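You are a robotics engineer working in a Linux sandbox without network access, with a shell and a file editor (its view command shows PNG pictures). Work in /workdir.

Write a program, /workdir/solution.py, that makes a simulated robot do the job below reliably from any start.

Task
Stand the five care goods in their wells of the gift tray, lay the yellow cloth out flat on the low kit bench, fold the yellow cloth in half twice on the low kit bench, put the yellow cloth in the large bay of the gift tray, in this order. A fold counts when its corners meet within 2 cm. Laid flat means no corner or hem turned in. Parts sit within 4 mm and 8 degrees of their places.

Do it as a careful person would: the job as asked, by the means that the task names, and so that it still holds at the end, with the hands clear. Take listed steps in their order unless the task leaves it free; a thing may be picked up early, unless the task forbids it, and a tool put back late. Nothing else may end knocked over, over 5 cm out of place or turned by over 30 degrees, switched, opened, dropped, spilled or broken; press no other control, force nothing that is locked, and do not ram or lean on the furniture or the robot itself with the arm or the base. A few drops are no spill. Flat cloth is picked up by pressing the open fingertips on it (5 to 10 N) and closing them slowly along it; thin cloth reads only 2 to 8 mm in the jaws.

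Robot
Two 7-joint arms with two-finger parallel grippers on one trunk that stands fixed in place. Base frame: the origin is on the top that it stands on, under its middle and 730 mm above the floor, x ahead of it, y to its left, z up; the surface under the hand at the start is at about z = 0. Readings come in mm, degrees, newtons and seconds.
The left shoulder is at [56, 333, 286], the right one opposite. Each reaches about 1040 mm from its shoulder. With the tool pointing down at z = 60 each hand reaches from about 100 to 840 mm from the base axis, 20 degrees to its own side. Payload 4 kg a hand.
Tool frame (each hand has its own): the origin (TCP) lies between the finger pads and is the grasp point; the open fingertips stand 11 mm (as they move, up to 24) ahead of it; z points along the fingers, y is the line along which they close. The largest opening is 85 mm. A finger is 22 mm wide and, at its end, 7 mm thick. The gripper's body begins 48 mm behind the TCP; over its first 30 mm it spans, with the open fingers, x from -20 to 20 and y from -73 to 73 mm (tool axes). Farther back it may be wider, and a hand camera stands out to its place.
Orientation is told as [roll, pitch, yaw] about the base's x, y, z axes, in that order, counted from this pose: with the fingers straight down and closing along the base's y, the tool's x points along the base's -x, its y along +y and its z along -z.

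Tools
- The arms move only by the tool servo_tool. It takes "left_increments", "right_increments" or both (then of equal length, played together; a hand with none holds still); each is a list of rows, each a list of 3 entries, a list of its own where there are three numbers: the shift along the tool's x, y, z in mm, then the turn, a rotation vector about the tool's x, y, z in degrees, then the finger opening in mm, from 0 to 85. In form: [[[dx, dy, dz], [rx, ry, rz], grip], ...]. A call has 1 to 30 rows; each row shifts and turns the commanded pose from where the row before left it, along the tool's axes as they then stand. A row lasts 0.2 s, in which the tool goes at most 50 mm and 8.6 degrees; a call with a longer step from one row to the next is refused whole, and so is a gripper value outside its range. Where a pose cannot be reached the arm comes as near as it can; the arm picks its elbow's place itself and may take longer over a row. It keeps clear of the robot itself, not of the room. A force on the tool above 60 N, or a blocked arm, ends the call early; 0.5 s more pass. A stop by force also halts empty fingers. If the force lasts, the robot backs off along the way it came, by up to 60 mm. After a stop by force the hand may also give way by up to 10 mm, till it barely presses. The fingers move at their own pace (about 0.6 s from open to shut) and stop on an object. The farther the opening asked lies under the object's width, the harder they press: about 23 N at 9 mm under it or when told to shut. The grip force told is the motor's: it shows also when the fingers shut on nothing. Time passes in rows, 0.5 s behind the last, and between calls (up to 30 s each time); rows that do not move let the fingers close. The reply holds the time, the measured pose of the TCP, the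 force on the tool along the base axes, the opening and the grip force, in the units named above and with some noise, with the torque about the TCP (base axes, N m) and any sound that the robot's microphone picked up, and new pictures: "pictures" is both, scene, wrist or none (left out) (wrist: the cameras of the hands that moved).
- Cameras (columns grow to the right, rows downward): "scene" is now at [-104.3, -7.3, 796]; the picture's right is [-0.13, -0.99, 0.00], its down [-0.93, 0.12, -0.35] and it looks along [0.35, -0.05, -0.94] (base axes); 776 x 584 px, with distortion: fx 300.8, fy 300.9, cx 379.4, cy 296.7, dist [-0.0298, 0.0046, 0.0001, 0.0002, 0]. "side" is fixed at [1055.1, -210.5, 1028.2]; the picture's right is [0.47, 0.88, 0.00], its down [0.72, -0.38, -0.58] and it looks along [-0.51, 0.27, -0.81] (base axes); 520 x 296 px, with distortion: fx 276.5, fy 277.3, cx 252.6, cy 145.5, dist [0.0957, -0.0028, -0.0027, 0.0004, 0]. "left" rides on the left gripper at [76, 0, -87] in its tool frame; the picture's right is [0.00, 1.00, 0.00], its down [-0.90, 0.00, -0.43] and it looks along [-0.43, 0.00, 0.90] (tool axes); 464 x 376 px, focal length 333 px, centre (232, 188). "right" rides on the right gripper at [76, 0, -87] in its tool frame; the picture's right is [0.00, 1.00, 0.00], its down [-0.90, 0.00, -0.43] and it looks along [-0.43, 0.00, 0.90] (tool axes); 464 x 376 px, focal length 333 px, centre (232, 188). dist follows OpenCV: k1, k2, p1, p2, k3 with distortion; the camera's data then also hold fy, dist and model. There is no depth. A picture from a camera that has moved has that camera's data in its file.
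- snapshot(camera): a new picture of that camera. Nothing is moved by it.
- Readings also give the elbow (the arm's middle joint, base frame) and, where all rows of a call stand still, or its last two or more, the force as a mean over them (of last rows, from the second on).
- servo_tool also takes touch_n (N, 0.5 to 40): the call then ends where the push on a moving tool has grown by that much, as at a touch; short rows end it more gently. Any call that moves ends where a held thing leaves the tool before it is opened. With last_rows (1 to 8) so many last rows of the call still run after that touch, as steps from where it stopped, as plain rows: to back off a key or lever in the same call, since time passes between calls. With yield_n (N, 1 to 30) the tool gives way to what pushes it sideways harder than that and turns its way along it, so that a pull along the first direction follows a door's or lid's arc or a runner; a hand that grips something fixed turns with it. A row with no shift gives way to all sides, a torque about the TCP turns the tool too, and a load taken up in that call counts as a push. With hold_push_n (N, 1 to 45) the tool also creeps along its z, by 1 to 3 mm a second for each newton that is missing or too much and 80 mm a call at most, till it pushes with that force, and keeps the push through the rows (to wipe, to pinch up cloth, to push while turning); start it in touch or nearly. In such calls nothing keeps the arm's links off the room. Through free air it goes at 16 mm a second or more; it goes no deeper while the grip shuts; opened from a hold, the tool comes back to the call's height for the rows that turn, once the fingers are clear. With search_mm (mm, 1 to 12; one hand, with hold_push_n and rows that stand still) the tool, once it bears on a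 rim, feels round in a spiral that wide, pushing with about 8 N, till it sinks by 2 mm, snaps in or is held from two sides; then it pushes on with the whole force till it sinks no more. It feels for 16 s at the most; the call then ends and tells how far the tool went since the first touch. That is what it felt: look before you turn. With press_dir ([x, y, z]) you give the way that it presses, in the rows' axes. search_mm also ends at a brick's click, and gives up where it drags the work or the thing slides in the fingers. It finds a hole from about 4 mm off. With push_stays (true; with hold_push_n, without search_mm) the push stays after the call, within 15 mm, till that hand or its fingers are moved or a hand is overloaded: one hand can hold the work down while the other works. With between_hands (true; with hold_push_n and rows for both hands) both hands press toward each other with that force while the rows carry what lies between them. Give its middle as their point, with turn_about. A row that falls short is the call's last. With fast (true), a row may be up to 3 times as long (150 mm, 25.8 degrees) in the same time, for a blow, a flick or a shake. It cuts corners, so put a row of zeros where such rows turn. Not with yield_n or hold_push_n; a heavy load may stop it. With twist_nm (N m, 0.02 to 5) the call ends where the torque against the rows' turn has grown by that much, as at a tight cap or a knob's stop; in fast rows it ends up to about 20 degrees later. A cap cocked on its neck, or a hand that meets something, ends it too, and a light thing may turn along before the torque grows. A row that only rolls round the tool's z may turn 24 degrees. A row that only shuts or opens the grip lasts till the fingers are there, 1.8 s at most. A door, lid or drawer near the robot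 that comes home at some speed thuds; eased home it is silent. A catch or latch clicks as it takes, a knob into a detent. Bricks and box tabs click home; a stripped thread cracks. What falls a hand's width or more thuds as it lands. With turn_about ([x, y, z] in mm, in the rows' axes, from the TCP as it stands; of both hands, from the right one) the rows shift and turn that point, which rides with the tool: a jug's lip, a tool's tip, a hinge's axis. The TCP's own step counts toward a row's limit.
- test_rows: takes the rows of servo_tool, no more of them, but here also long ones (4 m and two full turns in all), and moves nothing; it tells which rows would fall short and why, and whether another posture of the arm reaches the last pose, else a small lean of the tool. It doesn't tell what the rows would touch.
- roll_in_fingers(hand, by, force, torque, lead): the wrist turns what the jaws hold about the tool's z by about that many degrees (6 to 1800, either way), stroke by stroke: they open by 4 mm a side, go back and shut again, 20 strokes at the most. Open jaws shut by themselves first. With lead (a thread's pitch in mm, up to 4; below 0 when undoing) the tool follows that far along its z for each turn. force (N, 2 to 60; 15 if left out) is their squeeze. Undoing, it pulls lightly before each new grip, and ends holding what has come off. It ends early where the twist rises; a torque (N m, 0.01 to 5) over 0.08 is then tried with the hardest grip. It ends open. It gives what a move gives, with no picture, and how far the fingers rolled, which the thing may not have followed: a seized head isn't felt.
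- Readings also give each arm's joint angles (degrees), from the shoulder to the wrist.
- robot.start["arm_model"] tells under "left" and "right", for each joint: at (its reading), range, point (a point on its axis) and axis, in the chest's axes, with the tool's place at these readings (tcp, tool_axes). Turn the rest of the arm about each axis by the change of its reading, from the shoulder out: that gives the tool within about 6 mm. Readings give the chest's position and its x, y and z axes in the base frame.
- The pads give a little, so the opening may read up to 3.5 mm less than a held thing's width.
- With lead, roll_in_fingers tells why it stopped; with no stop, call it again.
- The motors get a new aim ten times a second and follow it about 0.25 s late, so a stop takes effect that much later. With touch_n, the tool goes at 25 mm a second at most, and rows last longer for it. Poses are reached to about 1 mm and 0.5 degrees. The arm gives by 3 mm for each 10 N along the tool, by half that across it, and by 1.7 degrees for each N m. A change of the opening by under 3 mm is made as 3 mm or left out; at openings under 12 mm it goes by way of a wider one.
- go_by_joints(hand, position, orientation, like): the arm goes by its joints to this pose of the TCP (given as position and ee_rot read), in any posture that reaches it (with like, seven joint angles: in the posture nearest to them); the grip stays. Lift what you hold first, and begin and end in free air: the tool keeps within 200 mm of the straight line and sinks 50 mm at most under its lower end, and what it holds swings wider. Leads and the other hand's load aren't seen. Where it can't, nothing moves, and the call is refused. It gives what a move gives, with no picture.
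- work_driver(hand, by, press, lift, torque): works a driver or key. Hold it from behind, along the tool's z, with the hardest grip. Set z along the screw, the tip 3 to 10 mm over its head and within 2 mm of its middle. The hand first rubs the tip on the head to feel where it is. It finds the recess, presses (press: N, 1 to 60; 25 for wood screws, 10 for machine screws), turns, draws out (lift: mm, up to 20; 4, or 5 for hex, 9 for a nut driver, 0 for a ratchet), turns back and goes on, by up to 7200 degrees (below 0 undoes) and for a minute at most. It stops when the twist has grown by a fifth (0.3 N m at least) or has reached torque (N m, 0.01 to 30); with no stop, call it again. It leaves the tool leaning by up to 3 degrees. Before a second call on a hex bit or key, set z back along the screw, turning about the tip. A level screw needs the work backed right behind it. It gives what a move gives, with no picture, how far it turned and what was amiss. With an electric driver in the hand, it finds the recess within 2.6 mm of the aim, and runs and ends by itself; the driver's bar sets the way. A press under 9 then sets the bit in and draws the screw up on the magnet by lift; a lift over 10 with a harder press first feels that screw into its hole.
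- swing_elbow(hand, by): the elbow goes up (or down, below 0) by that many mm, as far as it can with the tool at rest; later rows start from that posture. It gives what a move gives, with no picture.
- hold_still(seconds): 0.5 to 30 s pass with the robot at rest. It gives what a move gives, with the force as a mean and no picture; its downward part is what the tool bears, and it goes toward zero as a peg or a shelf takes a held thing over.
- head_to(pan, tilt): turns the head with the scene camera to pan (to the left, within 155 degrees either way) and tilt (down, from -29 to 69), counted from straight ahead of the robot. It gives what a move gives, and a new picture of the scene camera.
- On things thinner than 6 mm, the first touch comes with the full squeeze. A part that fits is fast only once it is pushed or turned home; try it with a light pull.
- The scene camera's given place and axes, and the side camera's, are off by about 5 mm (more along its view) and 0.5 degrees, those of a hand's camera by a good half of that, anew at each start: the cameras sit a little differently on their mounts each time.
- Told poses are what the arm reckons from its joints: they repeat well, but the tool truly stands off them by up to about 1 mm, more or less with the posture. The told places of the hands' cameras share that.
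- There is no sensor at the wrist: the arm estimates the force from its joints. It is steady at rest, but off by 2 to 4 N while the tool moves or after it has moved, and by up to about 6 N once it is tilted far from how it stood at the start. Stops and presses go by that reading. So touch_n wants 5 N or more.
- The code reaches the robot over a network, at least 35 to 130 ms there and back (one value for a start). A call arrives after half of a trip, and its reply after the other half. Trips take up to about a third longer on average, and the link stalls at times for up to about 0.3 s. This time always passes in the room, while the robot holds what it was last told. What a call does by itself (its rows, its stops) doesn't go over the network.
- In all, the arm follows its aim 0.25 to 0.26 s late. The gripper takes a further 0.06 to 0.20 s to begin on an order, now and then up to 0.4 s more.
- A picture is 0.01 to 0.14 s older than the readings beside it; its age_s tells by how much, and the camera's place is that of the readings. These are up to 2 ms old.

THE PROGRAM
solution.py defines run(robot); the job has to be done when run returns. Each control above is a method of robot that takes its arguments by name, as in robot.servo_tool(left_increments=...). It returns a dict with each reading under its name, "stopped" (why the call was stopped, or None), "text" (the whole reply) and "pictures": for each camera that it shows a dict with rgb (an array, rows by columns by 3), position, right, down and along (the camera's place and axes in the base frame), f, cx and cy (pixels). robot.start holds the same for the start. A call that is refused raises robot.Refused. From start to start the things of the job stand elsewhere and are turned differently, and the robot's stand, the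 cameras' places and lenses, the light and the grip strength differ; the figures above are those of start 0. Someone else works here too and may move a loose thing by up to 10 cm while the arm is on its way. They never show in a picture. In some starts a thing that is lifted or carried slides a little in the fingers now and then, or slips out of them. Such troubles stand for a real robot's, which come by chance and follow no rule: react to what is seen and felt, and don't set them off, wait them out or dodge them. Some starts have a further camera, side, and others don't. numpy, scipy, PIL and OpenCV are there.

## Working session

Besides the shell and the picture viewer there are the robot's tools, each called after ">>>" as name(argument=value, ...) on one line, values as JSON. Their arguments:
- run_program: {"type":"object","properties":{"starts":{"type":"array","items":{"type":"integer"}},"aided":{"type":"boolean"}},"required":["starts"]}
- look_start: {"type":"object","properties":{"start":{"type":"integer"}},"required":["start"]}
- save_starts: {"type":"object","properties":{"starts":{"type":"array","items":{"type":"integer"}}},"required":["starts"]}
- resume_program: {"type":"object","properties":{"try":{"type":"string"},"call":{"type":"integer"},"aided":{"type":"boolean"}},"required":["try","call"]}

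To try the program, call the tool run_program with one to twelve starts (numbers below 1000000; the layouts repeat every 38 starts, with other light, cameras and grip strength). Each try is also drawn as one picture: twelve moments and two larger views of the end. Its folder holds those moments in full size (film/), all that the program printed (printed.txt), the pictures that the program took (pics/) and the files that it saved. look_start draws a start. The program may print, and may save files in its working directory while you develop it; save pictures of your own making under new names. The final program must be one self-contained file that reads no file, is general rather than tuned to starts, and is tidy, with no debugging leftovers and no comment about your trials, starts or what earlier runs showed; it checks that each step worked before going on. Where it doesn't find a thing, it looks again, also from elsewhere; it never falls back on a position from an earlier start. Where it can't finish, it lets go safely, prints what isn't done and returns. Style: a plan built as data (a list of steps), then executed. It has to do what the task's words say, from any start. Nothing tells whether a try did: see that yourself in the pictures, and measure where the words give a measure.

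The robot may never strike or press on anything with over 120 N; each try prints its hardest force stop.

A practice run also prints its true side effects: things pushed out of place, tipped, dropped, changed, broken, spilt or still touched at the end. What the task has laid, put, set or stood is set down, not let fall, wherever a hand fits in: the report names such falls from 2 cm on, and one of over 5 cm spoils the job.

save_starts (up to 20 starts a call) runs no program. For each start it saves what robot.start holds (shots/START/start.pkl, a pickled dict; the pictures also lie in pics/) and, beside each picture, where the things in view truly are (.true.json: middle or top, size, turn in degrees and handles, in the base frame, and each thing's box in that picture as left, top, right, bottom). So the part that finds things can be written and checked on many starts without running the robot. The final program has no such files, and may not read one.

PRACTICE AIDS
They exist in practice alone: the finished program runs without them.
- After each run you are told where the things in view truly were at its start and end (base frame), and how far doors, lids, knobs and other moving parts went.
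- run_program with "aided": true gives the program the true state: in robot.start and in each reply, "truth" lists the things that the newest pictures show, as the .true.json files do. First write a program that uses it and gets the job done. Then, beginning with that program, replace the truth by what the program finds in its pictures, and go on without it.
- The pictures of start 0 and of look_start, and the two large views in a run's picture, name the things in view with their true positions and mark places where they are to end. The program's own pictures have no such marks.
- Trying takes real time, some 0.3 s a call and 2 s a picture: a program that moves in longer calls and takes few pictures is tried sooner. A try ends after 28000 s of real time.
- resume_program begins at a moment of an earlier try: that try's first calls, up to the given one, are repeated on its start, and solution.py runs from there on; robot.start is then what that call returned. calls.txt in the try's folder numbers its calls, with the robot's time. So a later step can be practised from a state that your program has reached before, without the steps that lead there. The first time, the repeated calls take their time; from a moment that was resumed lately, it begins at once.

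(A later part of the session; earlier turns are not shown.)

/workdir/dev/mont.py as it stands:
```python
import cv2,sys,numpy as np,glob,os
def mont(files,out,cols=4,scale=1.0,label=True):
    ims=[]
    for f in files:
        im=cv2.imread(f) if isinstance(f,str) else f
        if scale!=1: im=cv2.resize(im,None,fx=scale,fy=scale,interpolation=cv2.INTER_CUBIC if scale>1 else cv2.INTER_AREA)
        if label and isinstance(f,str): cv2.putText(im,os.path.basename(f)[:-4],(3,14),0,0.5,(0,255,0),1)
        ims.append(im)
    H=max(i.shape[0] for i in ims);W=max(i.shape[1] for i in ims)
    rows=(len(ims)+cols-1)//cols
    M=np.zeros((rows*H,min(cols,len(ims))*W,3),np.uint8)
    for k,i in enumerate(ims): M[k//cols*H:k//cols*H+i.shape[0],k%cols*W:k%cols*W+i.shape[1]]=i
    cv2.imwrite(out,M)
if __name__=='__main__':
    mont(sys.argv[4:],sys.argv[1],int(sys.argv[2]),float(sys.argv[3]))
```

```bash
cd /workdir/dev; cat cloth.py
```

```text
# ---------------------------------------------------------------- handling the cloth

# xy is where the fingers meet. If anchored, the finger that lies toward `across` stays where it was set down.
Pinch = namedtuple('Pinch', 'xy across width anchored')
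# length is what hangs under the fingers; gap is what the hands are drawn apart to, turning in line with each other.
Hold = namedtuple('Hold', 'pinches forward length gap lean splay force', defaults=(None, 0, 0, 8))
# Where cloth is laid: its middle, the height there, the headings allowed, how far it is dragged, what it is lifted over.
Spot = namedtuple('Spot', 'centre floor angles drag over', defaults=(0, None, 60, 0))
Stance = namedtuple('Stance', 'centre angle gap z lean twist', defaults=(0,))
Plan = namedtuple('Plan', 'carry pinches pick lift lay')
SIGN = {'left': 1, 'right': -1}


def leaning(toward, angle):
    """The turn that moves the hand's body toward a direction."""
    return turn(angle * at(left_of(toward), 0))


def hem_pinch(tip, side, width):
    along = tip.sides[side]
    inward = left_of(along) * np.sign(left_of(along) @ tip.sides[1 - side])
    return Pinch(tip.point + (width + 9) * along + 0.3 * width * inward, heading(along), width, True)


def blend(a, b, count):
    return [Stance(*(u + (v - u) * (k + 1) / count for u, v in zip(a, b))) for k in range(count)]


class Carry:
    """One or two hands that hold the cloth, as a pair; a stance's angle is the heading from the right to the left one."""

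    def __init__(self, yaws, twists, forward, splay):
        self.hands, self.yaws, self.twists, self.forward, self.splay = list(yaws), yaws, twists, forward, splay

    def pose(self, hand, stance):
        out = SIGN[hand] * way(stance.angle)
        yaw = stance.angle + self.yaws[hand] + (stance.twist - 1) * self.twists[hand]
        R = leaning(way(stance.angle + self.forward), stance.lean) @ leaning(out, self.splay) @ rpy(0, 0, yaw)
        return at(stance.centre + out * stance.gap / 2, stance.z) - tip_length(0) * R[:, 2], R

    def paths(self, stances):
        return {hand: [self.pose(hand, stance) for stance in stances] for hand in self.hands}


class Handler:
    """Looks at the cloth, draws it along the bench, picks it up and lays it down."""

    def __init__(self, arms, bench):
        self.arms, self.bench = arms, bench
        self.where = bench.heap.p[:2] if bench.heap else None
        bench.heap = None
        grid = Chart((400, 0), 120, 0, 10).points.reshape(-1, 3)
        self.centre = grid[(np.minimum(self.room(grid), 250) - 0.4 * np.linalg.norm(grid - [410, 0, 0], axis=1)).argmax(), :2]

    def room(self, points):
        """How far points on the bench lie from its edges, the things on it and the robot's own feet."""
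        feet = [np.linalg.norm(points[:, :2] - foot[:2], axis=1) - 110 for foot in (*self.arms.shoulder.values(), np.zeros(2))]
        return np.min([self.bench.top.inset(points), *feet] + [solid.distance(points) for solid in self.bench.solids()], 0)

    def park(self, hand):
        p = self.arms.pose(hand)[0]
        home = self.arms.shoulder[hand] + [280, SIGN[hand] * 240, -60]
        if np.linalg.norm(p - home) > 20:
            self.arms.go({hand: [(at(p, max(p[2], 135)),), (home, rpy(0, 0, 180 + 30 * SIGN[hand]), 85)]})
        self.arms.straighten(hand)

    def glance(self, pan):
        """Where the head camera sees the cloth, or None."""
        self.arms.now = self.arms.robot.head_to(pan=pan, tilt=62)
        self.bench.note_heap([View(self.arms.now['pictures']['scene'])], self.bench.top.p, 720)
        heap, self.bench.heap = self.bench.heap, None
        return heap and heap.p[:2]

    def see(self, distance=420, floor=0):
        """Finds the cloth and takes its outline."""
        self.park('right')
        for pan in (0, 0, 25, -25, 50):
            where = self.glance(pan) if self.where is None else self.where
            if where is None:
                continue
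            log('  SEE', where)
            sheet = Sheet(self.bench.look(at(where, floor), distance, 15, (-115, 0, 115)), where, floor)
            keep(self.arms, self.bench, sheet, where)
            self.where = sheet.middle if sheet.share > 0.04 else None
            if self.where is not None and np.linalg.norm(sheet.middle - where) < (90 if sheet.whole else 30):
                log('SHEET', int(100 * sheet.share), sheet.middle, oc(self.arms))
                return sheet
        return None

    def route(self, carry, pick, angle, hold, spot):
        """The stances that lift the cloth till it hangs, and those that then lay it down by drawing it forward."""
        forward, length, drag = way(angle + carry.forward), hold.length, spot.drag
        start, gap = spot.centre - forward * (length / 2 + drag), hold.gap or pick.gap * 1.015
        low = pick._replace(z=length + 35 + spot.over if spot.over else 45)
        profile = ((0, length + 35, 0), (drag / 3, length - 5, 0), (drag / 3 + 40, length - 35, 0.2),
                   (length + drag - 40, 30, 0.8), (length + drag, 6 + 0.25 * hold.lean, 1))
        lay = [Stance(start + s * forward, angle, gap, spot.floor + z, hold.lean * (1 if spot.floor else share)) for s, z, share in profile]
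        high = lay[0]._replace(centre=start if spot.over or not gap else spot.centre, gap=gap - 15 * bool(hold.gap), z=length + 35 + spot.over)
        return [low] + blend(low, high, 2 + int(abs(angle - pick.angle) / 20)), lay

    def margin(self, carry, stances, hold, spot):
        """How much room the arms and the laid cloth have on a route; below 0 it can't be taken."""
        arms, paths, worst = self.arms, carry.paths(stances), 30
        for hand, poses in paths.items():
            rolls = np.unwrap([arms.posture(hand, *pose).roll for pose in poses], period=360)
            worst = min(worst, 162 - np.abs(rolls).max(), *(arms.ease(hand, *pose, passing=True) for pose in poses))
            if worst < 0:
                return worst
            worst = min(worst, 20 + clearance(hand_balls(40, 0), poses, self.bench.solids()).min() * 5)
        if len(paths) == 2:
            worst = min(worst, *(3 * arms.apart(*poses) for poses in zip(paths['left'], paths['right'])))
        end, forward = stances[-1], way(stances[-1].angle + carry.forward)
        cloth = [at(end.centre - back * forward + side * (end.gap / 2 + 30) * way(end.angle), 0)
                 for back in np.linspace(-20, hold.length + 30, 5) for side in (-1, 0, 1)]
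        return worst if spot.floor else min(worst, self.room(np.array(cloth)).min() / 2 + 3)

    def plan(self, hold, spot):
        """Chooses the hands, how they are turned and which way the cloth is laid: (worth, Plan or None)."""
        best, pair = (0, None), len(hold.pinches) == 2
        orders = [dict(zip(order, hold.pinches)) for order in itertools.permutations(HANDS, len(hold.pinches))]
        for pinches in orders:
            places = np.array([pinches[hand].xy for hand in HANDS if hand in pinches])
            angle = 90 + wrap(heading(places[0] - places[-1]) - 90) if pair else hold.forward
            if pair and abs(angle - 90) > 115:
                continue
            pick = Stance(places.mean(0), angle, np.linalg.norm(places[0] - places[-1]), 0, 0, 1)
            twists = {h: wrap(p.across - angle - 180 * (h == 'left')) * bool(hold.gap) for h, p in pinches.items()}
            forwards = (90, -90) if hold.forward is None else (math.copysign(90, wrap(hold.forward - angle)) * pair,)
            ends = (spot.angles or range(0, 181, 15)) if pair else [a + k for a in spot.angles or range(0, 360, 15) for k in (-360, 0, 360) if abs(a + k - angle) < 270]
            for forward, *flips in itertools.product(forwards, *[(90, -90)] * len(pinches)):
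                carry = Carry({h: p.across + flip - angle for (h, p), flip in zip(pinches.items(), flips)}, twists, forward, hold.splay)
                if any(self.arms.ease(hand, *carry.pose(hand, pick)) < 0 for hand in pinches):
                    continue
                for end in sorted(ends, key=lambda end: abs(end - angle)):
                    bias = (1 if 'left' in pinches else 0.5) / (1 + abs(end - angle) / 200)
                    if 15 * bias > best[0]:
                        lift, lay = self.route(carry, pick, end, hold, spot)
                        worth = bias * min(self.margin(carry, [pick] + lift + lay, hold, spot), 15)
                        best = (worth, Plan(carry, pinches, pick, lift, lay)) if worth > best[0] else best
        log('  plan', best[0], best[1] and [list(best[1][1]), round(best[1][2].angle), round(best[1][4][0].angle), best[1][0].forward])
        return best

    def touch(self, hands, floor=0):
        self.arms.go({h: [(at(self.arms.pose(h)[0], floor + 10),)] for h in hands}, step=4, touch_n=6)

    def slide_fingers(self, widths, anchors, force):
        """Slides the pressing fingertips to new openings; an anchor is the side of the finger that keeps its place."""
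        rows = {}
        for hand, width in widths.items():
            before = self.arms.grip[hand]
            steps = [before] + [before + (width - before) * share for share in (0, 0.3, 0.6, 1, 1)]
            rows[hand] = [[[0, anchors[hand] * (a - b) / 2, 0], [0, 0, 0], b] for a, b in zip(steps, steps[1:])]
        self.arms.play(rows, hold_push_n=force)

    def pinch(self, plan, anchors, hold, top):
        """Pinches the cloth up with each hand, coming down from the height top."""
        arms, (carry, pinches, pick) = self.arms, plan[:3]

        def over(hand, z):
            p, R = carry.pose(hand, pick._replace(z=z))
            return p - anchors[hand] * pinches[hand].width / 2 * R[:, 1], R, pinches[hand].width
        for hand in HANDS:
            if hand not in pinches:
                self.park(hand)
                continue
            p, R, width = over(hand, top + 65)
            here = arms.pose(hand)[0]
            aside = at(-way(pick.angle) * max(0, 220 - pick.gap), 0) * (hand == 'right' and len(pinches) == 2)
            arms.go({hand: [(at(here, max(here[2], 135)),), (p + aside, R, width), (p,)]})
        for z in (top + 4, top):
            arms.go({h: [over(h, z), (None,)] for h in pinches}, step=25)
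        log('   aim', *[arms.pose(h)[0] - over(h, top)[0] for h in pinches])
        self.touch(pinches)
        log('   touch', *[arms.pose(h)[0] - over(h, 0)[0] for h in pinches])
        self.slide_fingers(dict.fromkeys(pinches, 0), anchors, hold.force)
        log('   shut', *[arms.pose(h)[0] - carry.pose(h, pick)[0] for h in pinches], [arms.width(h) for h in pinches])
        arms.go(carry.paths([pick._replace(z=40)]), step=15)

    def holding(self, hands):
        return all(self.arms.width(hand) > 0.5 for hand in hands)

    def let_go(self, plan, anchors, pressing):
        """Opens the fingers, either smoothing the pinched ridge out or just over the cloth, and draws the hands back."""
        arms, hands = self.arms, plan.carry.hands
        if pressing:
            self.touch(hands)
            self.slide_fingers({h: plan.pinches[h].width + 4 for h in hands}, anchors, 6)
        else:
            arms.go({h: [(None, None, 26), (None,)] for h in hands})
        arms.go({h: [backed(arms.pose(h), 15), backed(arms.pose(h), 80)] for h in hands}, step=25)
        if len(hands) == 2:
            (p, _), (q, _) = map(arms.pose, HANDS)
            arms.go({'right': [(q + unit(q - p) * max(0, 230 - np.linalg.norm(q - p)),)]})

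    def relay(self, hold, spot, plan, top=14):
        """Picks the cloth up, lets it hang and lays it down; true if it stayed in the fingers."""
        arms, (carry, pinches, pick, lift, lay) = self.arms, plan
        anchors = {h: p.anchored * np.sign(carry.pose(h, pick)[1][:2, 1] @ way(p.across)) for h, p in pinches.items()}
        log(' HOLD', 1, [np.round(p.xy).tolist() for p in hold.pinches]); log('  plan', list(pinches), round(pick.angle), round(lay[0].angle), carry.forward)
        self.pinch(plan, anchors, hold, top)
        if not self.holding(pinches):
            show(arms, '  MISSED', pinches)
            self.let_go(plan, anchors, True)
            return False
        arms.go(carry.paths(lift), step=25)
        if hold.gap and self.holding(pinches):
            arms.go(carry.paths([lift[-1]._replace(gap=hold.gap)]), step=2.5, touch_n=7)
            lay = [stance._replace(gap=np.linalg.norm(arms.pose('left')[0] - arms.pose('right')[0])) for stance in lay]
        show(arms, '  up', pinches)
        for _ in range(3):
            if not arms.go(carry.paths(lay[:1] * 3 + lay[1:]), step=25):
                break
        show(arms, '  laid', pinches)
        held = self.holding(pinches)
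        self.let_go(plan, anchors, not hold.lean)
        self.where = spot.centre
        return held

    def tow_path(self, sheet, xy):
        """A curve along which a point of the cloth draws the rest after it to the free middle of the bench."""
        t = np.linspace(0, 1, 13)[:, None, None]
        vias = Chart((xy + self.centre) / 2, 320, 0, 40).points[..., :2].reshape(-1, 2)
        ends = self.centre + 165 * circle(18)
        paths = (1 - t) ** 2 * xy + 2 * t * (1 - t) * np.repeat(vias, len(ends), 0) + t ** 2 * np.tile(ends, (len(vias), 1))
        trail = [np.tile(sheet.middle, (paths.shape[1], 1))]
        for points in paths[1:]:
            lag = np.linalg.norm(points - trail[-1], axis=1, keepdims=True)
            trail.append(points + (trail[-1] - points) * np.minimum(1, max(150, np.linalg.norm(xy - sheet.middle)) / lag))
        lead = paths - trail
        lags, angles = np.linalg.norm(lead, axis=-1), np.degrees(np.unwrap(np.arctan2(lead[..., 1], lead[..., 0]), axis=0))
        hand, cloth = (self.room(np.pad(np.reshape(p, (-1, 2)), ((0, 0), (0, 1)))).reshape(lags.shape) for p in (paths, trail))
        length = np.linalg.norm(np.diff(paths, axis=0), axis=-1).sum(0)
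        worth = (np.minimum(cloth, 190).mean(0) - 0.7 * np.linalg.norm(trail[-1] - self.centre, axis=1) - 0.15 * np.abs(length - 620)
                 - 400 * np.maximum(0.85 - lags.min(0) / lags[0], 0) - 5 * np.maximum(70 - hand[2:].min(0), 0))
        for k in np.argsort(-worth)[:400:4]:
            yield paths[:, k], angles[:, k]

    def tow(self, tip, paths):
        """Presses on a corner and draws it along the first of the paths that an arm can follow."""
        arms, outward = self.arms, heading(-sum(tip.sides))
        for (points, angles), hand, flip in itertools.product(paths, HANDS, (0, 180)):
            yaws = outward + flip + angles - angles[0] + np.linspace(0, 1, len(angles)) * wrap(angles[0] - outward)
            poses = [(at(xy, 25), rpy(0, 0, yaw)) for xy, yaw in zip(points, yaws)]
            if (min(arms.ease(hand, *pose) for pose in poses) > 1 and clearance(hand_balls(22, 22), poses, self.bench.solids()).min() > 0
                    and np.abs(np.diff([arms.posture(hand, *pose).roll for pose in poses])).max() < 180):
                break
        else:
            return False
        log(' HOLD', 1, np.round(points[::3]).tolist()); log('  plan tow', hand, angles[[0, -1]])
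        self.park(HANDS[hand == 'left'])
        here = arms.pose(hand)[0]
        arms.go({hand: [(at(here, max(here[2], 135)),), (at(points[0], 110), poses[0][1], 22), (at(points[0], 42),), (None,)]})
        self.touch([hand])
        arms.go({hand: [(at(p, arms.pose(hand)[0][2]), R) for p, R in poses[:1] + poses]}, step=16, angle=6, hold_push_n=7)
        show(arms, '  towed', [hand])
        arms.go({hand: [raised(arms.pose(hand), 15), raised(arms.pose(hand), 90)]}, step=25)
        self.where = points[-1] - 150 * way(angles[-1])
        return True


def second_fold(loose, crease):
    """The hold across the middle of the halved cloth; the hands stand back to back, as near as they can."""
    line, inset = unit(crease - loose), min(14, (np.linalg.norm(crease - loose) - 113) / 2)
    pinches = tuple(Pinch(p, heading(line) + 90, 50, False) for p in (loose + inset * line, crease - inset * line))
    return Hold(pinches, None, SIDE / 2 + 6, lean=25, splay=4, force=9)


class Folder(Handler):
    """Lays the cloth flat, folds it and puts it in the tray."""

    def __init__(self, arms, bench):
        super().__init__(arms, bench)
        self.sheet = self.crease = self.closed = None

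    def hang(self, sheet, a, b, width):
        """Hangs the cloth from the hem between two corners and lays it out."""
        hold = Hold((hem_pinch(a, 0, width), hem_pinch(b, 1, width)), heading(-left_of(b.point - a.point)), SIDE - 10, SIDE - 2 * width)
        plan = self.plan(hold, Spot(self.centre))[1]
        return bool(plan) and self.relay(hold, Spot(self.centre), plan, 22) is not None

    def shake_out(self, xy, across):
        """Lifts the cloth by one place till it hangs free and lays it in the middle of the bench."""
        hold, spot = Hold((Pinch(xy, across + 90, 56, False),), across, 1.25 * SIDE), Spot(self.centre, over=60)
        plan = self.plan(hold, spot)[1]
        return bool(plan) and self.relay(hold, spot, plan, 45) is not None

    def draw_out(self, sheet, tip):
        return self.tow(tip, self.tow_path(sheet, tip.point + 27 * unit(sum(tip.sides))))

    def smooth(self, sheet, tip):
        outward = unit(tip.point - sheet.middle)
        done = self.tow(tip, [(np.linspace(tip.point - 26 * outward, tip.point + 24 * outward, 4), np.full(4, heading(outward)))])
        self.where = sheet.middle + 30 * outward
        return done

    def moves(self, sheet, stalled):
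        """What may open the cloth further: (merit, place, action)."""
        corners = sorted((tip for tip in sheet.tips if tip.worth > 0.12), key=lambda tip: tip.index)
        flaws = {tip.index: sheet.flaw(tip.point) for tip in sheet.tips}
        for a, b in itertools.permutations(corners, 2):
            chord = b.point - a.point
            between = [tip for tip in corners if 0 < (tip.index - a.index) % len(sheet.ring) < (b.index - a.index) % len(sheet.ring)]
            beyond = np.mean((sheet.chart.points[sheet.mask > 0][:, :2] - a.point) @ left_of(chord) < 0)
            if 150 < np.linalg.norm(chord) < SIDE + 12:
                chance = a.worth * b.worth * np.prod([1 - tip.worth for tip in between]) * np.interp(beyond, (0.1, 0.45), (1, 0.15))
                log('   pair', a.point, b.point, round(100 * beyond), round(100 * chance))
                yield 2 * chance, (a.point + b.point) / 2, functools.partial(self.hang, sheet, a, b, 44 + 6 * (stalled % 2))
        for tip in sheet.tips:
            yield 0.02 + 0.6 * tip.worth * (sheet.share < 0.85), tip.point, functools.partial(self.draw_out, sheet, tip)
            if sheet.share > 0.94 and stalled < 3 and tip.worth > 0.05:
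                yield 2 + flaws[tip.index] / 100, tip.point, functools.partial(self.smooth, sheet, tip)
            inward = unit(sum(tip.sides))
            yield (0.01 + 5 * (stalled > 3)) * (0.2 + tip.worth), tip.point, functools.partial(self.shake_out, tip.point + 40 * inward, heading(-inward))
        for across in (0, 90):
            yield 0.001, sheet.middle, functools.partial(self.shake_out, sheet.middle, across)

    def lay_flat(self):
        best, stalled, tried = 0, 0, []
        for _ in range(ROUNDS):
            sheet = self.sheet = self.see()
            if not sheet:
                return False
            best, stalled = (sheet.share, 0) if sheet.share > best + 0.02 else (best, stalled + 1)
            flaw = max(map(sheet.flaw, sheet.corners))
            log(' misfit', np.array(sheet.misfit(SIDE, SIDE)), np.array(list(map(sheet.flaw, sheet.corners))))
            if sheet.share > 0.95 and max(sheet.misfit(SIDE, SIDE)) < 16 and flaw < 12 + 3 * stalled and self.first_fold(sheet):
                return True
            moves = [(merit * 0.25 ** sum(np.linalg.norm(place - old) < 15 for old in tried[-3:]), place, action) for merit, place, action in self.moves(sheet, stalled)]
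            for merit, place, action in sorted(moves, key=lambda move: -move[0]):
                log('  try', action.func.__name__, round(100 * merit))
                if action():
                    tried.append(place)
                    best, stalled = (0, 0) if action.func == self.shake_out else (best, stalled)
                    break
        return False

    def fold_angles(self):
        """The headings of the first crease that let both hands make the second one."""
        ends = {a: SIDE / 4 * way(a + 90) for a in range(0, 181, 15)}
        worths = {a: self.plan(second_fold(self.centre - end, self.centre + end), Spot(self.centre))[0] for a, end in ends.items()}
        return [a for a in worths if worths[a] >= 0.8 * max(worths.values())]

    def first_fold(self, sheet):
        """The hold, spot and plan for folding the flat cloth, or None."""
        middles, options = (sheet.corners + np.roll(sheet.corners, 1, 0)) / 2, []
        for a, b in (middles[::2], middles[1::2]):
            line = unit(b - a)
            hold = Hold(tuple(Pinch(p, heading(line) + 90, 40, False) for p in (a + 14 * line, b - 14 * line)), None, SIDE / 2 + 6, lean=25)
            spot = Spot(self.centre, angles=self.fold_angles)
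            options.append((*self.plan(hold, spot), hold, spot))
        _, plan, hold, spot = max(options, key=lambda option: option[0])
        return plan and (hold, spot, plan)

    def fold_once(self):
        hold, spot, plan = self.first_fold(self.sheet)
        self.crease = way(plan.lay[0].angle + plan.carry.forward)
        self.sheet = self.relay(hold, spot, plan) and self.see(350)
        if self.sheet: log(' misfit', np.array(self.sheet.misfit(SIDE, SIDE / 2)), np.array(list(map(self.sheet.flaw, self.sheet.corners))))
        return bool(self.sheet) and max(self.sheet.misfit(SIDE, SIDE / 2)) < 25

    def fold_again(self):
        middles = (self.sheet.corners + np.roll(self.sheet.corners, 1, 0)) / 2
        loose, crease = (middles[pick(middles @ self.crease)] for pick in (np.argmin, np.argmax))
        hold, spot = second_fold(loose, crease), Spot(self.centre)
        plan = self.plan(hold, spot)[1]
        if not plan:
            return False
        angle = plan.lay[0].angle
        self.closed = way(angle + plan.carry.forward) + SIGN[plan.carry.hands[1]] * way(angle)
        self.sheet = self.relay(hold, spot, plan, 18) and self.see(290)
        if self.sheet: log(' misfit', np.array(self.sheet.misfit(SIDE / 2, SIDE / 2)), np.array(list(map(self.sheet.flaw, self.sheet.corners))))
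        return bool(self.sheet) and max(self.sheet.misfit(SIDE / 2, SIDE / 2)) < 25

    def pack(self):
        """Scoops the packet up by its closed corner, which holds all the layers, and lays it in the bay."""
        p, R = self.bench.tray
        corner = self.sheet.corners[(self.sheet.corners @ self.closed).argmax()]
        inward = unit(self.sheet.corners.mean(0) - corner)
        hold = Hold((Pinch(corner + SCOOP * inward, heading(inward), SCOOP + 10, True),), heading(-inward), 0.71 * SIDE - 26, lean=25, force=7)
        spot = Spot((p + R @ [0, 35, 0])[:2], Tray.FLOOR, [heading(R[:, 0]) + a for a in (-45, -135)], 25, 80)
        plan = self.plan(hold, spot)[1]
        self.sheet = plan and self.relay(hold, spot, plan, 24) and self.see(290, Tray.FLOOR)
        if self.sheet: log(' misfit', np.array(self.sheet.misfit(SIDE / 2, SIDE / 2)), np.array(list(map(self.sheet.flaw, self.sheet.corners))))
        return bool(self.sheet)
```

```bash
cd /workdir/dev; cat base.py dbg.py sheet.py x7.py
```

```text
import functools
import itertools
import math
from collections import namedtuple

import numpy as np
import cv2
from scipy.spatial.transform import Rotation

HANDS = ('left', 'right')
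DOWN = np.diag([-1.0, 1.0, -1.0])
UP = np.array([0.0, 0.0, 1.0])
Posture = namedtuple('Posture', 'elbow reach lean twist bend roll')


def unit(v):
    v = np.asarray(v, float)
    return v / (np.linalg.norm(v) + 1e-12)


def cross(a, b):
    return np.array([a[1] * b[2] - a[2] * b[1], a[2] * b[0] - a[0] * b[2], a[0] * b[1] - a[1] * b[0]])


def angle_between(a, b):
    return math.degrees(math.acos(max(-1.0, min(1.0, unit(a) @ unit(b)))))


def rpy(roll, pitch, yaw):
    return Rotation.from_euler('xyz', [roll, pitch, yaw], degrees=True).as_matrix() @ DOWN


def turn(vector):
    return cv2.Rodrigues(np.radians(np.asarray(vector, float)))[0]


def turn_of(matrix):
    return Rotation.from_matrix(matrix).as_rotvec(degrees=True)


def heading(v):
    return math.degrees(math.atan2(v[1], v[0]))


def way(angle):
    return np.array([math.cos(math.radians(angle)), math.sin(math.radians(angle))])


def wrap(angle):
    return (angle + 180.0) % 360.0 - 180.0


def at(xy, z):
    return np.array([xy[0], xy[1], z], float)


class Arms:
    UPPER, FORE, HAND = 421.0, 314.5, 309.5

    def __init__(self, robot):
        self.robot = robot
        self.now = robot.start
        self.grip = {h: 85.0 for h in HANDS}
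        chest = np.array(robot.start['chest position'], float)
        self.shoulder = {h: chest + robot.start['arm_model'][h]['point'][1] for h in HANDS}

    def pose(self, hand):
        return np.array(self.now[hand + '_position'], float), rpy(*self.now[hand + '_ee_rot'])

    def width(self, hand):
        return self.now[hand + '_gripper_width']

    def posture(self, hand, p, R):
        """The arm's posture for a pose, with the elbow up."""
        line = p - self.HAND * R[:, 2] - self.shoulder[hand]
        reach = np.linalg.norm(line)
        d = min(reach, self.UPPER + self.FORE - 1)
        a = (self.UPPER ** 2 - self.FORE ** 2 + d * d) / (2 * d)
        e = unit(line)
        elbow = a * e + math.sqrt(max(self.UPPER ** 2 - a * a, 0)) * unit(UP - e * e[2])
        fore = unit(d * e - elbow)
        hinge = unit(cross(fore, R[:, 2]))
        return Posture(self.shoulder[hand] + elbow, reach, math.degrees(math.atan2(elbow[:2] @ unit(e[:2]), elbow[2])), angle_between(hinge, unit(cross(elbow, fore))),
                       angle_between(fore, R[:, 2]), math.degrees(math.atan2(cross(hinge, -R[:, 1]) @ R[:, 2], -hinge @ R[:, 1])))

    def ease(self, hand, p, R, passing=False):
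        """How far a pose lies inside what the arm can do; below 0 it is out of reach."""
        arm = self.posture(hand, p, R)
        return min((arm.reach - 255) / 4, (722 - arm.reach) / 4, arm.lean + 12 * passing, (100 - arm.twist) / 2, 2 * (arm.bend - 8), 113 - arm.bend,
                   99 if passing else 162 - abs(arm.roll))

    def apart(self, *poses):
        """The least gap between the two hands and forearms."""
        parts = [[0, 0, z, 47] for z in range(-125, -340, -35)] + [[78, y, -100, 22] for y in (-25, 25)]
        parts = np.array(parts + [[0, y, -68, 20] for y in (-50, 0, 50)] + [[-30, 0, -100, 23]])
        balls = []
        for hand, (p, R) in zip(HANDS, poses):
            fore = np.linspace(p - self.HAND * R[:, 2], self.posture(hand, p, R).elbow, 7)
            balls.append((np.vstack([p + parts[:, :3] @ R.T, fore]), np.concatenate([parts[:, 3], np.full(7, 55)])))
        (a, ra), (b, rb) = balls
        return (np.linalg.norm(a[:, None] - b, axis=-1) - ra[:, None] - rb).min()

    def reached(self, hand, pose):
        p, R = self.pose(hand)
        return np.linalg.norm(p - pose[0]) < 6 and np.linalg.norm(turn_of(R.T @ pose[1])) < 4

    def go_by_joints(self, hand, p, R):
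        """Goes to a pose high in the air, in the arm's usual posture."""
        side, here = 1 if hand == 'left' else -1, self.pose(hand)[0]
        self.go({hand: [(at(here, max(here[2], 220)),)]})
        like = [-side * heading(p - self.shoulder[hand]), 25, 0, 90, 0, 65, side * self.posture(hand, p, R).roll]
        try:
            self.now = self.robot.go_by_joints(hand=hand, position=list(map(float, p)), like=like,
                                               orientation=Rotation.from_matrix(R @ DOWN).as_euler('xyz', degrees=True).tolist())
        except self.robot.Refused:
            self.now = self.robot.swing_elbow(hand=hand, by=300)
        log('  ->', self.now[hand + '_joint angles'])

    def straighten(self, hand):
        """Brings an empty arm back to its usual posture if its elbow has swung out or its wrist has turned over."""
        joints = self.now[hand + '_joint angles']
        if joints[1] < -15 or abs(joints[2]) > 75 or joints[5] < 0:
            log('STRAIGHTEN', joints)
            azimuth = heading(self.pose(hand)[0] - self.shoulder[hand])
            self.go_by_joints(hand, at(self.shoulder[hand][:2] + 420 * way(azimuth), 220), rpy(0, 0, azimuth + 180))

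    def legs(self, hand, stops):
        """Splits a path into shifts, swings of the tool's axis and twists about it that the wrist can follow."""
        p, R = self.pose(hand)
        grip = self.grip[hand]
        roll = self.posture(hand, p, R).roll
        told = self.now[hand + '_joint angles'][6] * (1 if hand == 'left' else -1)
        roll = told + wrap(roll - told)
        legs = []
        for stop in stops:
            q, Q, g = (tuple(stop) + (None, None))[:3]
            q = p if q is None else np.asarray(q, float)
            Q = R if Q is None else Q
            grip = grip if g is None else min(g, 85)
            axis = np.cross(R[:, 2], Q[:, 2])
            swing = unit(axis) * math.degrees(math.atan2(np.linalg.norm(axis), R[:, 2] @ Q[:, 2]))
            twist = turn_of((turn(swing) @ R).T @ Q)[2]
            for t in np.linspace(0, 1, 13)[1:]:
                roll += wrap(self.posture(hand, p + t * (q - p), turn(t * swing) @ R @ turn([0, 0, t * twist])).roll - roll)
            if abs(roll) > 190 and abs(twist) > 1:
                twist -= math.copysign(360, roll)
                roll -= math.copysign(360, roll)
            legs.append((p, R, q - p, swing, twist, grip))
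            p, R = q, Q
        return legs

    def trace(self, hand, stops):
        """Poses along a path, from its first stop on."""
        return [(p + t * shift, turn(t * swing) @ R @ turn([0, 0, t * twist]))
                for p, R, shift, swing, twist, _ in self.legs(hand, stops)[1:]
                for t in np.linspace(0, 1, 4 + int(np.linalg.norm(shift) / 12 + math.hypot(np.linalg.norm(swing), twist) / 8))]

    def rows(self, paths, step, angle):
        legs = {h: self.legs(h, stops) for h, stops in paths.items()}
        counts = np.max([[max(1, math.ceil(np.linalg.norm(l[2]) / step),
                              math.ceil(math.hypot(np.linalg.norm(l[3]), l[4]) / angle)) for l in ls]
                         for ls in legs.values()], axis=0)
        rows = {}
        for hand, ls in legs.items():
            rows[hand] = []
            for (p, R, shift, swing, twist, grip), n in zip(ls, counts):
                before = R
                for i in range(1, n + 1):
                    after = turn(swing * i / n) @ R @ turn([0, 0, twist * i / n])
                    rows[hand].append([(before.T @ shift / n).tolist(), turn_of(before.T @ after).tolist(), float(grip)])
                    before = after
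        return rows

    def play(self, rows, pictures=None, **options):
        total = len(next(iter(rows.values())))
        for i in range(0, total, 30):
            part = {h + '_increments': r[i:i + 30] for h, r in rows.items()}
            if pictures and i + 30 >= total:
                part['pictures'] = pictures
            self.now = self.robot.servo_tool(**part, **options)
            for hand, r in rows.items():
                self.grip[hand] = r[min(i + 30, total) - 1][2]
            if self.now['stopped']:
                break
        return self.now['stopped']

    def go(self, paths, step=45.0, angle=8.3, **options):
        return self.play(self.rows(paths, step, angle), **options)

import time as _time
_T0 = _time.time()
def log(*a):
    with open('log.txt', 'a') as f:
        f.write(' '.join(str(np.round(x, 1).tolist()) if isinstance(x, (np.ndarray, float, np.floating)) else str(x) for x in a) + '\n')
def show(b, tag, hands=HANDS):
    L = b.now
    log(tag, f"t{L['clock']:.0f}/{_time.time()-_T0:.0f}", *[f"|{h[0]} {np.round(L[h+'_position']).astype(int).tolist()} {np.round(L[h+'_ee_rot']).astype(int).tolist()} F{np.round(L[h+'_wrist_force']).astype(int).tolist()} w{L[h+'_gripper_width']} g{L[h+'_grip_force']:.0f}" for h in hands], (L['stopped'] or '')[:60])
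def truth(b, name='yellow cloth'):
    for t in b.now.get('truth', []):
        if t['name'] == name: return t
def oc(b):
    t = truth(b)
    return (np.array(t['own_corners']).astype(int).tolist(), t['lies_open']) if t else None
NAMES={'tin':'tin of table wax','bottle':'small oil bottle','dauber':'turned wax dauber','stick':'blue filler stick','block':'red rubbing block'}
def err(bench,name,p,R):
    t=truth(bench.arms,NAMES[name])
    if p is None: return []
    return [p, round(lean_of(-R))]+(['err',p-t['centre'],t['tilt']] if t else [])

_play = Arms.play
def _traced(self, rows, pictures=None, **o):
    r = _play(self, rows, pictures, **o); L = self.now
    _traced.n += -(-len(next(iter(rows.values()))) // 30)
    with open('trace.txt', 'a') as f:
        f.write(f"{_traced.n} t{L['clock']:.0f} " + ' '.join(f"|{h[0]} {np.round(L[h+'_position']).astype(int).tolist()} {np.round(L[h+'_ee_rot']).astype(int).tolist()} F{np.round(L[h+'_wrist_force']).astype(int).tolist()} w{L[h+'_gripper_width']} q{np.round(L[h+'_joint angles']).astype(int).tolist()}".replace(', ', ',') for h in rows) + f" {list(o) or ''} {list(L['pictures']) or ''} {(L['stopped'] or '')[:90]}\n")
    return r
_traced.n = 0
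Arms.play = _traced

def dump(arms, move, held, mount, t):
    import pickle
    with open('held.pkl', 'ab') as f:
        pickle.dump(dict(name=move.name, held=held, mount=mount.copy(), truth=t, pic=arms.now['pictures']['left'], pose=arms.pose('left'), width=arms.width('left')), f)

def keep(arms, bench, sheet, where):
    import pickle
    with open('sheets.pkl', 'ab') as f:
        pickle.dump(dict(views=[v.raw for v in sheet.views], mount=bench.mount.copy(), where=where, floor=sheet.floor, truth=truth(arms), clock=arms.now['clock']), f)


# ---------------------------------------------------------------- seeing the cloth

SIDE = 288.0
Tip = namedtuple('Tip', 'index point sides worth')


def left_of(v):
    return np.array([-v[1], v[0]])


def fit_line(points):
    """A point on the line through these points, its direction (first to last) and their spread about it."""
    middle = points.mean(0)
    _, spread, axes = np.linalg.svd(points - middle, full_matrices=False)
    return middle, axes[0] * math.copysign(1, axes[0] @ (points[-1] - points[0])), spread[1] / math.sqrt(len(points))


def meeting(a, b):
    return a[0] + a[1] * ((b[0] - a[0]) @ left_of(b[1])) / (a[1] @ left_of(b[1]) + 1e-9)


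def relief(views, chart, levels):
    """For each point of the chart, the height at which the grain in the pictures agrees best."""
    grains, scores = [], []
    for view in views:
        grain = np.log(view.rgb[..., :2].sum(-1) + 8)
        grain = cv2.GaussianBlur(grain, (0, 0), 0.8) - cv2.GaussianBlur(grain, (0, 0), 3)
        grains.append(grain / np.sqrt(cv2.GaussianBlur(grain * grain, (0, 0), 3) + 0.004 ** 2) * view.clear)
    for z in levels:
        laid = []
        for view, grain in zip(views, grains):
            lens = np.column_stack([np.diag([*view.focal, 0])[:, :2], [*view.centre, 1]])
            plane = np.column_stack([[0, chart.step, 0], [chart.step, 0, 0], at(chart.origin, z) - view.eye])
            laid.append(cv2.warpPerspective(grain, lens @ view.axes @ plane, chart.points.shape[:2], flags=cv2.INTER_LINEAR | cv2.WARP_INVERSE_MAP))
        own = sum(grain * grain for grain in laid)
        scores.append(cv2.GaussianBlur(sum(laid) ** 2 - own, (0, 0), 3.5) / (cv2.GaussianBlur(own, (0, 0), 3.5) + 0.05))
    scores = np.array(scores)
    best = scores[1:-1].argmax(0) + 1
    a, b, c = (np.take_along_axis(scores, (best + k)[None], 0)[0] for k in (-1, 0, 1))
    return np.interp(best + np.clip(0.5 * (a - c) / np.minimum(a - 2 * b + c, -1e-6), -1, 1), np.arange(len(levels)), levels)


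def cloth_in(view):
    """The chance of cloth at each pixel, with the pale sheen on its ridges filled in."""
    chance = view.colour('cloth')
    disc = cv2.getStructuringElement(cv2.MORPH_ELLIPSE, (11, 11))
    closed = cv2.morphologyEx(((chance > 0.4) | (view.clear == 0)).astype(np.uint8), cv2.MORPH_CLOSE, disc)
    pale = (view.tint[..., 2] > 0.1) & (view.tint[..., 1] < 0.17)
    patches = cv2.findContours((closed | pale) * view.clear, cv2.RETR_EXTERNAL, cv2.CHAIN_APPROX_NONE)[0]
    return np.maximum(chance, cv2.erode(cv2.fillPoly(0 * closed, patches, 1), np.ones((5, 5))))


class Sheet:
    """The cloth as it lies: the outline that all the pictures agree on, anticlockwise, and the tips on it."""
    STEP = 2.0

    def __init__(self, views, middle, floor=0):
        self.views, self.floor, self.chart = views, floor, Chart(middle, 300, floor + 2, 1.25)
        yellow, shown = 1.0, False
        for view in views:
            uv = view.project(self.chart.points)
            yellow = np.minimum(yellow, np.where(view.shows(uv), sample(cloth_in(view), uv), 1))
            shown |= view.shows(uv)
        mask = cv2.morphologyEx(((yellow > 0.4) & shown).astype(np.uint8), cv2.MORPH_CLOSE, np.ones((3, 3)))
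        patch = largest_patch(mask)
        self.share = 0 if patch is None else cv2.contourArea(patch) * self.chart.step ** 2 / SIDE ** 2
        if self.share < 0.04:
            return
        self.mask = cv2.fillPoly(0 * mask, [patch], 1)
        self.middle = self.chart.points[self.mask > 0].mean(0)[:2]
        self.whole = bool(shown[cv2.dilate(self.mask, np.ones((9, 9))) > 0].all())
        ring = self.chart.place(patch)
        ring = ring[::-1] if cv2.contourArea(ring.astype(np.float32), True) < 0 else ring
        ring = sum(np.roll(ring, k, 0) for k in (-1, 0, 1)) / 3
        along = np.concatenate([[0], np.cumsum(np.linalg.norm(np.diff(ring, axis=0), axis=1))])
        self.ring = np.column_stack([np.interp(np.arange(0, along[-1], self.STEP), along, c) for c in ring.T])
        self.tips = sorted(self.find_tips(), key=lambda tip: -tip.worth)

    def stretch(self, index, start, end):
        """The outline from start to end millimetres on from one of its points."""
        steps = np.arange(0, abs(end - start) + 1, self.STEP) * math.copysign(1, end - start) + start
        return self.ring[(index + np.rint(steps / self.STEP).astype(int)) % len(self.ring)]

    def height(self):
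        """The height of each point of the chart over what the cloth lies on."""
        height = relief(self.views, self.chart, self.floor + np.arange(-6, 52, 1.5))
        beside = cv2.dilate(self.mask, np.ones((31, 31))) > cv2.dilate(self.mask, np.ones((13, 13)))
        return height - np.clip(np.median(height[beside]), self.floor - 3, self.floor + 3)

    def near(self, xy, radius):
        """The part of the chart that is cloth and lies within radius of a point."""
        return (np.linalg.norm(self.chart.points[..., :2] - xy, axis=-1) < radius) & (self.mask > 0)

    def find_tips(self):
        ahead, behind = (np.roll(self.ring, k, 0) - self.ring for k in (-8, 8))
        turned = np.degrees(np.arctan2(behind[:, 1] * ahead[:, 0] - behind[:, 0] * ahead[:, 1], (ahead * behind).sum(1))) % 360
        for index in np.flatnonzero((turned < 140) & (turned <= np.min([np.roll(turned, k) for k in range(-7, 8)], 0))):
            lines = [fit_line(self.stretch(index, sign * 5, sign * 38)) for sign in (1, -1)]
            point = meeting(*lines)
            blunt = np.linalg.norm(self.stretch(index, -10, 10) - point, axis=1).min()
            point = point if blunt < 8 else self.ring[index]
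            skew, rough = abs(angle_between(lines[0][1], lines[1][1]) - 88), max(lines[0][2], lines[1][2])
            low, high = np.median(self.height[self.near(point, 22)]), np.percentile(self.height[self.near(point, 45)], 75)
            doubt = 0.07 * skew + 0.7 * rough + 0.25 * max(low, 2) + 0.1 * max(high, 2) - 4.6
            log('   tip', point, round(skew), rough, low, high, round(100 / (1 + math.exp(doubt))))
            yield Tip(index, point, [line[1] for line in lines], 1 / (1 + math.exp(doubt)))

    def corners(self):
        """The corners, anticlockwise, of the four straight lines that fit the outline best."""
        box = cv2.boxPoints(cv2.minAreaRect(self.ring.astype(np.float32))).astype(float)
        box = box[::-1] if cv2.contourArea(box.astype(np.float32), True) < 0 else box
        lines = []
        for a, b in zip(box, np.roll(box, -1, 0)):
            along, length = unit(b - a), np.linalg.norm(b - a)
            points = self.ring[(np.abs((self.ring - (a + b) / 2) @ along) < 0.42 * length)
                               & ((self.ring - (a + b) / 2) @ left_of(along) < (self.middle - (a + b) / 2) @ left_of(along))]
            lines.append(fit_line(points) if len(points) > 5 else (a, along))
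        return np.array([meeting(lines[k - 1], lines[k]) for k in range(4)])

    def flaw(self, corner):
        """How high the cloth stands near a corner."""
        near = self.near(corner, 60) & (cv2.erode(self.mask, np.ones((5, 5))) > 0)
        return np.percentile(self.height[near], 90) if near.any() else 99

    def misfit(self, length, width):
        """How far the outline is from a rectangle of this size, in millimetres."""
        sides = np.linalg.norm(self.corners - np.roll(self.corners, -1, 0), axis=1)
        sizes = min(np.abs(sides - np.tile(size, 2)).max() for size in ((length, width), (width, length)))
        missing = max(np.linalg.norm(self.ring - corner, axis=1).min() for corner in self.corners)
        quad = self.corners.astype(np.float32)
        astray = max(abs(cv2.pointPolygonTest(quad, tuple(point), True)) for point in self.ring[::3])
        return sizes, missing, astray
ROUNDS=7
def run(robot):
    global SCOOP
    SCOOP=(34,44)[int(abs(robot.start['pictures']['scene']['position'][2]) * 10) % 2]; log('SCOOP',SCOOP)
    arms=Arms(robot); bench=Bench(arms); bench.survey(); f=Folder(arms,bench); out=[]
    for step in (f.lay_flat,f.fold_once,f.fold_again,f.pack):
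        ok=step(); log('STEP',step.__name__,ok,arms.now['clock'],_traced.n)
        C=np.array(truth(arms)['own_corners']); D=np.sort(np.linalg.norm(C[:,None]-C,axis=-1),axis=1)
        out.append(round(D[:,1 if step==f.fold_once else 3].max()))
        if not ok: break
    print(ok,out)
```

```bash
cd /workdir/dev; cat t24.py hv.py sv.py; python3 t24.py 019 0123 0 3 5 6 22; ls ../runs | tail -15
```

```text
from hv import *
from multiprocessing import Pool
def nflat(run): 
    n=0
    for l in open(f'/workdir/runs/{run}/log.txt'):
        n+=l.startswith('  SEE')
        if l.startswith('STEP lay'): return n
def job(a):
    run,k=a; i=nflat(run)-1+k; S=sheets(run)
    if i>=len(S): return np.zeros((241,241,3),'u1')
    d=S[i]; sh=mk(d); half=(210,170,120,130)[k]; im,px=ortho(sh.views[1:2],sh.middle,half=half,step=half/120,z=sh.floor+2)
    for j,c in enumerate(d['truth']['own_corners']): cv2.circle(im,px(np.array(c)),2,(255,0,0),1); cv2.putText(im,str(j),tuple(np.add(px(np.array(c)),(3,3)).tolist()),0,.35,(255,0,0),1)
    cv2.putText(im,run.split('start')[1],(2,12),0,.45,(0,120,0),1); return im
if __name__=='__main__':
    runs=[f'{sys.argv[1]}_start{s}' for s in sys.argv[3:]]
    mont(Pool(2).map(job,[(r,int(k)) for k in sys.argv[2] for r in runs]),'a.png',len(runs))
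from sv import *
def panel(run,i,half=225,step=1.2):
    d=sheets(run)[i]; sh=mk(d); im,px=ortho(sh.views,sh.middle,half=half,step=step)
    ch=Chart(sh.middle,half,0,step); h=sample(sh.height.astype('f4'),sh.chart.pixel(ch.points))
    hm=cv2.applyColorMap(np.clip((h+3)*10,0,255).astype('u1'),cv2.COLORMAP_TURBO); hm[sample(sh.mask,sh.chart.pixel(ch.points))==0]=0
    hm=np.ascontiguousarray(hm[::-1,::-1])
    if d['truth']:
        for k,c in enumerate(d['truth']['own_corners']): cv2.circle(im,px(np.array(c)),2,(255,0,0),1)
    cv2.polylines(hm,[np.array([px(c) for c in sh.corners])],True,(255,255,255),1)
    cv2.putText(im,f"{run.split('start')[1]}.{i}",(2,12),0,.45,(0,120,0),1)
    return im,hm
if __name__=='__main__':
    half=float(sys.argv[2]); P=[panel(f'{sys.argv[1]}_start{a.split(".")[0]}',int(a.split(".")[1]),half,half/160) for a in sys.argv[3:]]
    mont([p[0] for p in P]+[p[1] for p in P],'a.png',len(P))
import sys,glob,pickle,re,ast; sys.path.insert(0,'/workdir/dev')
exec(open('/workdir/solution.py').read())
from mont import mont
def log(*a): pass
def sheets(run):
    out=[]
    with open(f'/workdir/runs/{run}/sheets.pkl','rb') as f:
        while True:
            try: out.append(pickle.load(f))
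            except EOFError: return out
def mk(d): return Sheet([View(p,d['mount'],t) for p,t in d['views']],d['where'],d.get('floor',0))
def ortho(views,mid,half=230,step=1.8,z=2):
    ch=Chart(mid,half,z,step); im=np.zeros(ch.points.shape[:2]+(3,),'f4')
    for v in views[::-1]:
        uv=v.project(ch.points); k=v.shows(uv); im[k]=sample(v.rgb,uv)[k]
    im=np.ascontiguousarray(im[::-1,::-1,::-1]).astype('u1'); n=len(im)-1
    return im,lambda xy:tuple((n-ch.pixel(xy)).round().astype(int).tolist())
def holds(run):
    out=[];cur=None
    for l in open(f'/workdir/runs/{run}/log.txt'):
        if l.startswith('  SEE'): out.append(None)
        if l.startswith(' HOLD'): cur=l
        if l.startswith('  plan') and 'None' not in l and cur and out: out[-1]=ast.literal_eval(re.search(r'\[\[.*\]\]',cur).group(0)); cur=None
    return out
def draw(run,step=1.8,sel=None):
    ims=[]; H=holds(run)
    for i,d in enumerate(sheets(run)):
        if sel and i not in sel: continue
        s=mk(d); im,px=ortho(s.views,s.middle if s.share>.04 else d['where'],step=step)
        if d['truth']:
            for k,c in enumerate(d['truth']['own_corners']): cv2.putText(im,str(k),tuple(np.add(px(np.array(c)),(-4,4)).tolist()),0,.4,(255,0,0),1)
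        for p in (H[i] if i<len(H) and H[i] else []): cv2.circle(im,px(np.array(p)),4,(0,0,255),1)
        cv2.putText(im,f"{run.split('start')[1]}.{i} {s.share:.2f}",(2,12),0,.45,(0,120,0),1); ims.append(im)
    return ims
if __name__=='__main__':
    from multiprocessing import Pool
    runs=[f'{sys.argv[1]}_start{s}' for s in sys.argv[2:]]
    R=Pool(2).map(draw,runs)
    mont([i for r in R for i in r],'/workdir/dev/a.png',7)
018_start22
018_start3
018_start30
018_start5
018_start6
019_start0
019_start14
019_start17
019_start20
019_start22
019_start3
019_start30
019_start5
019_start6
019_start9
```

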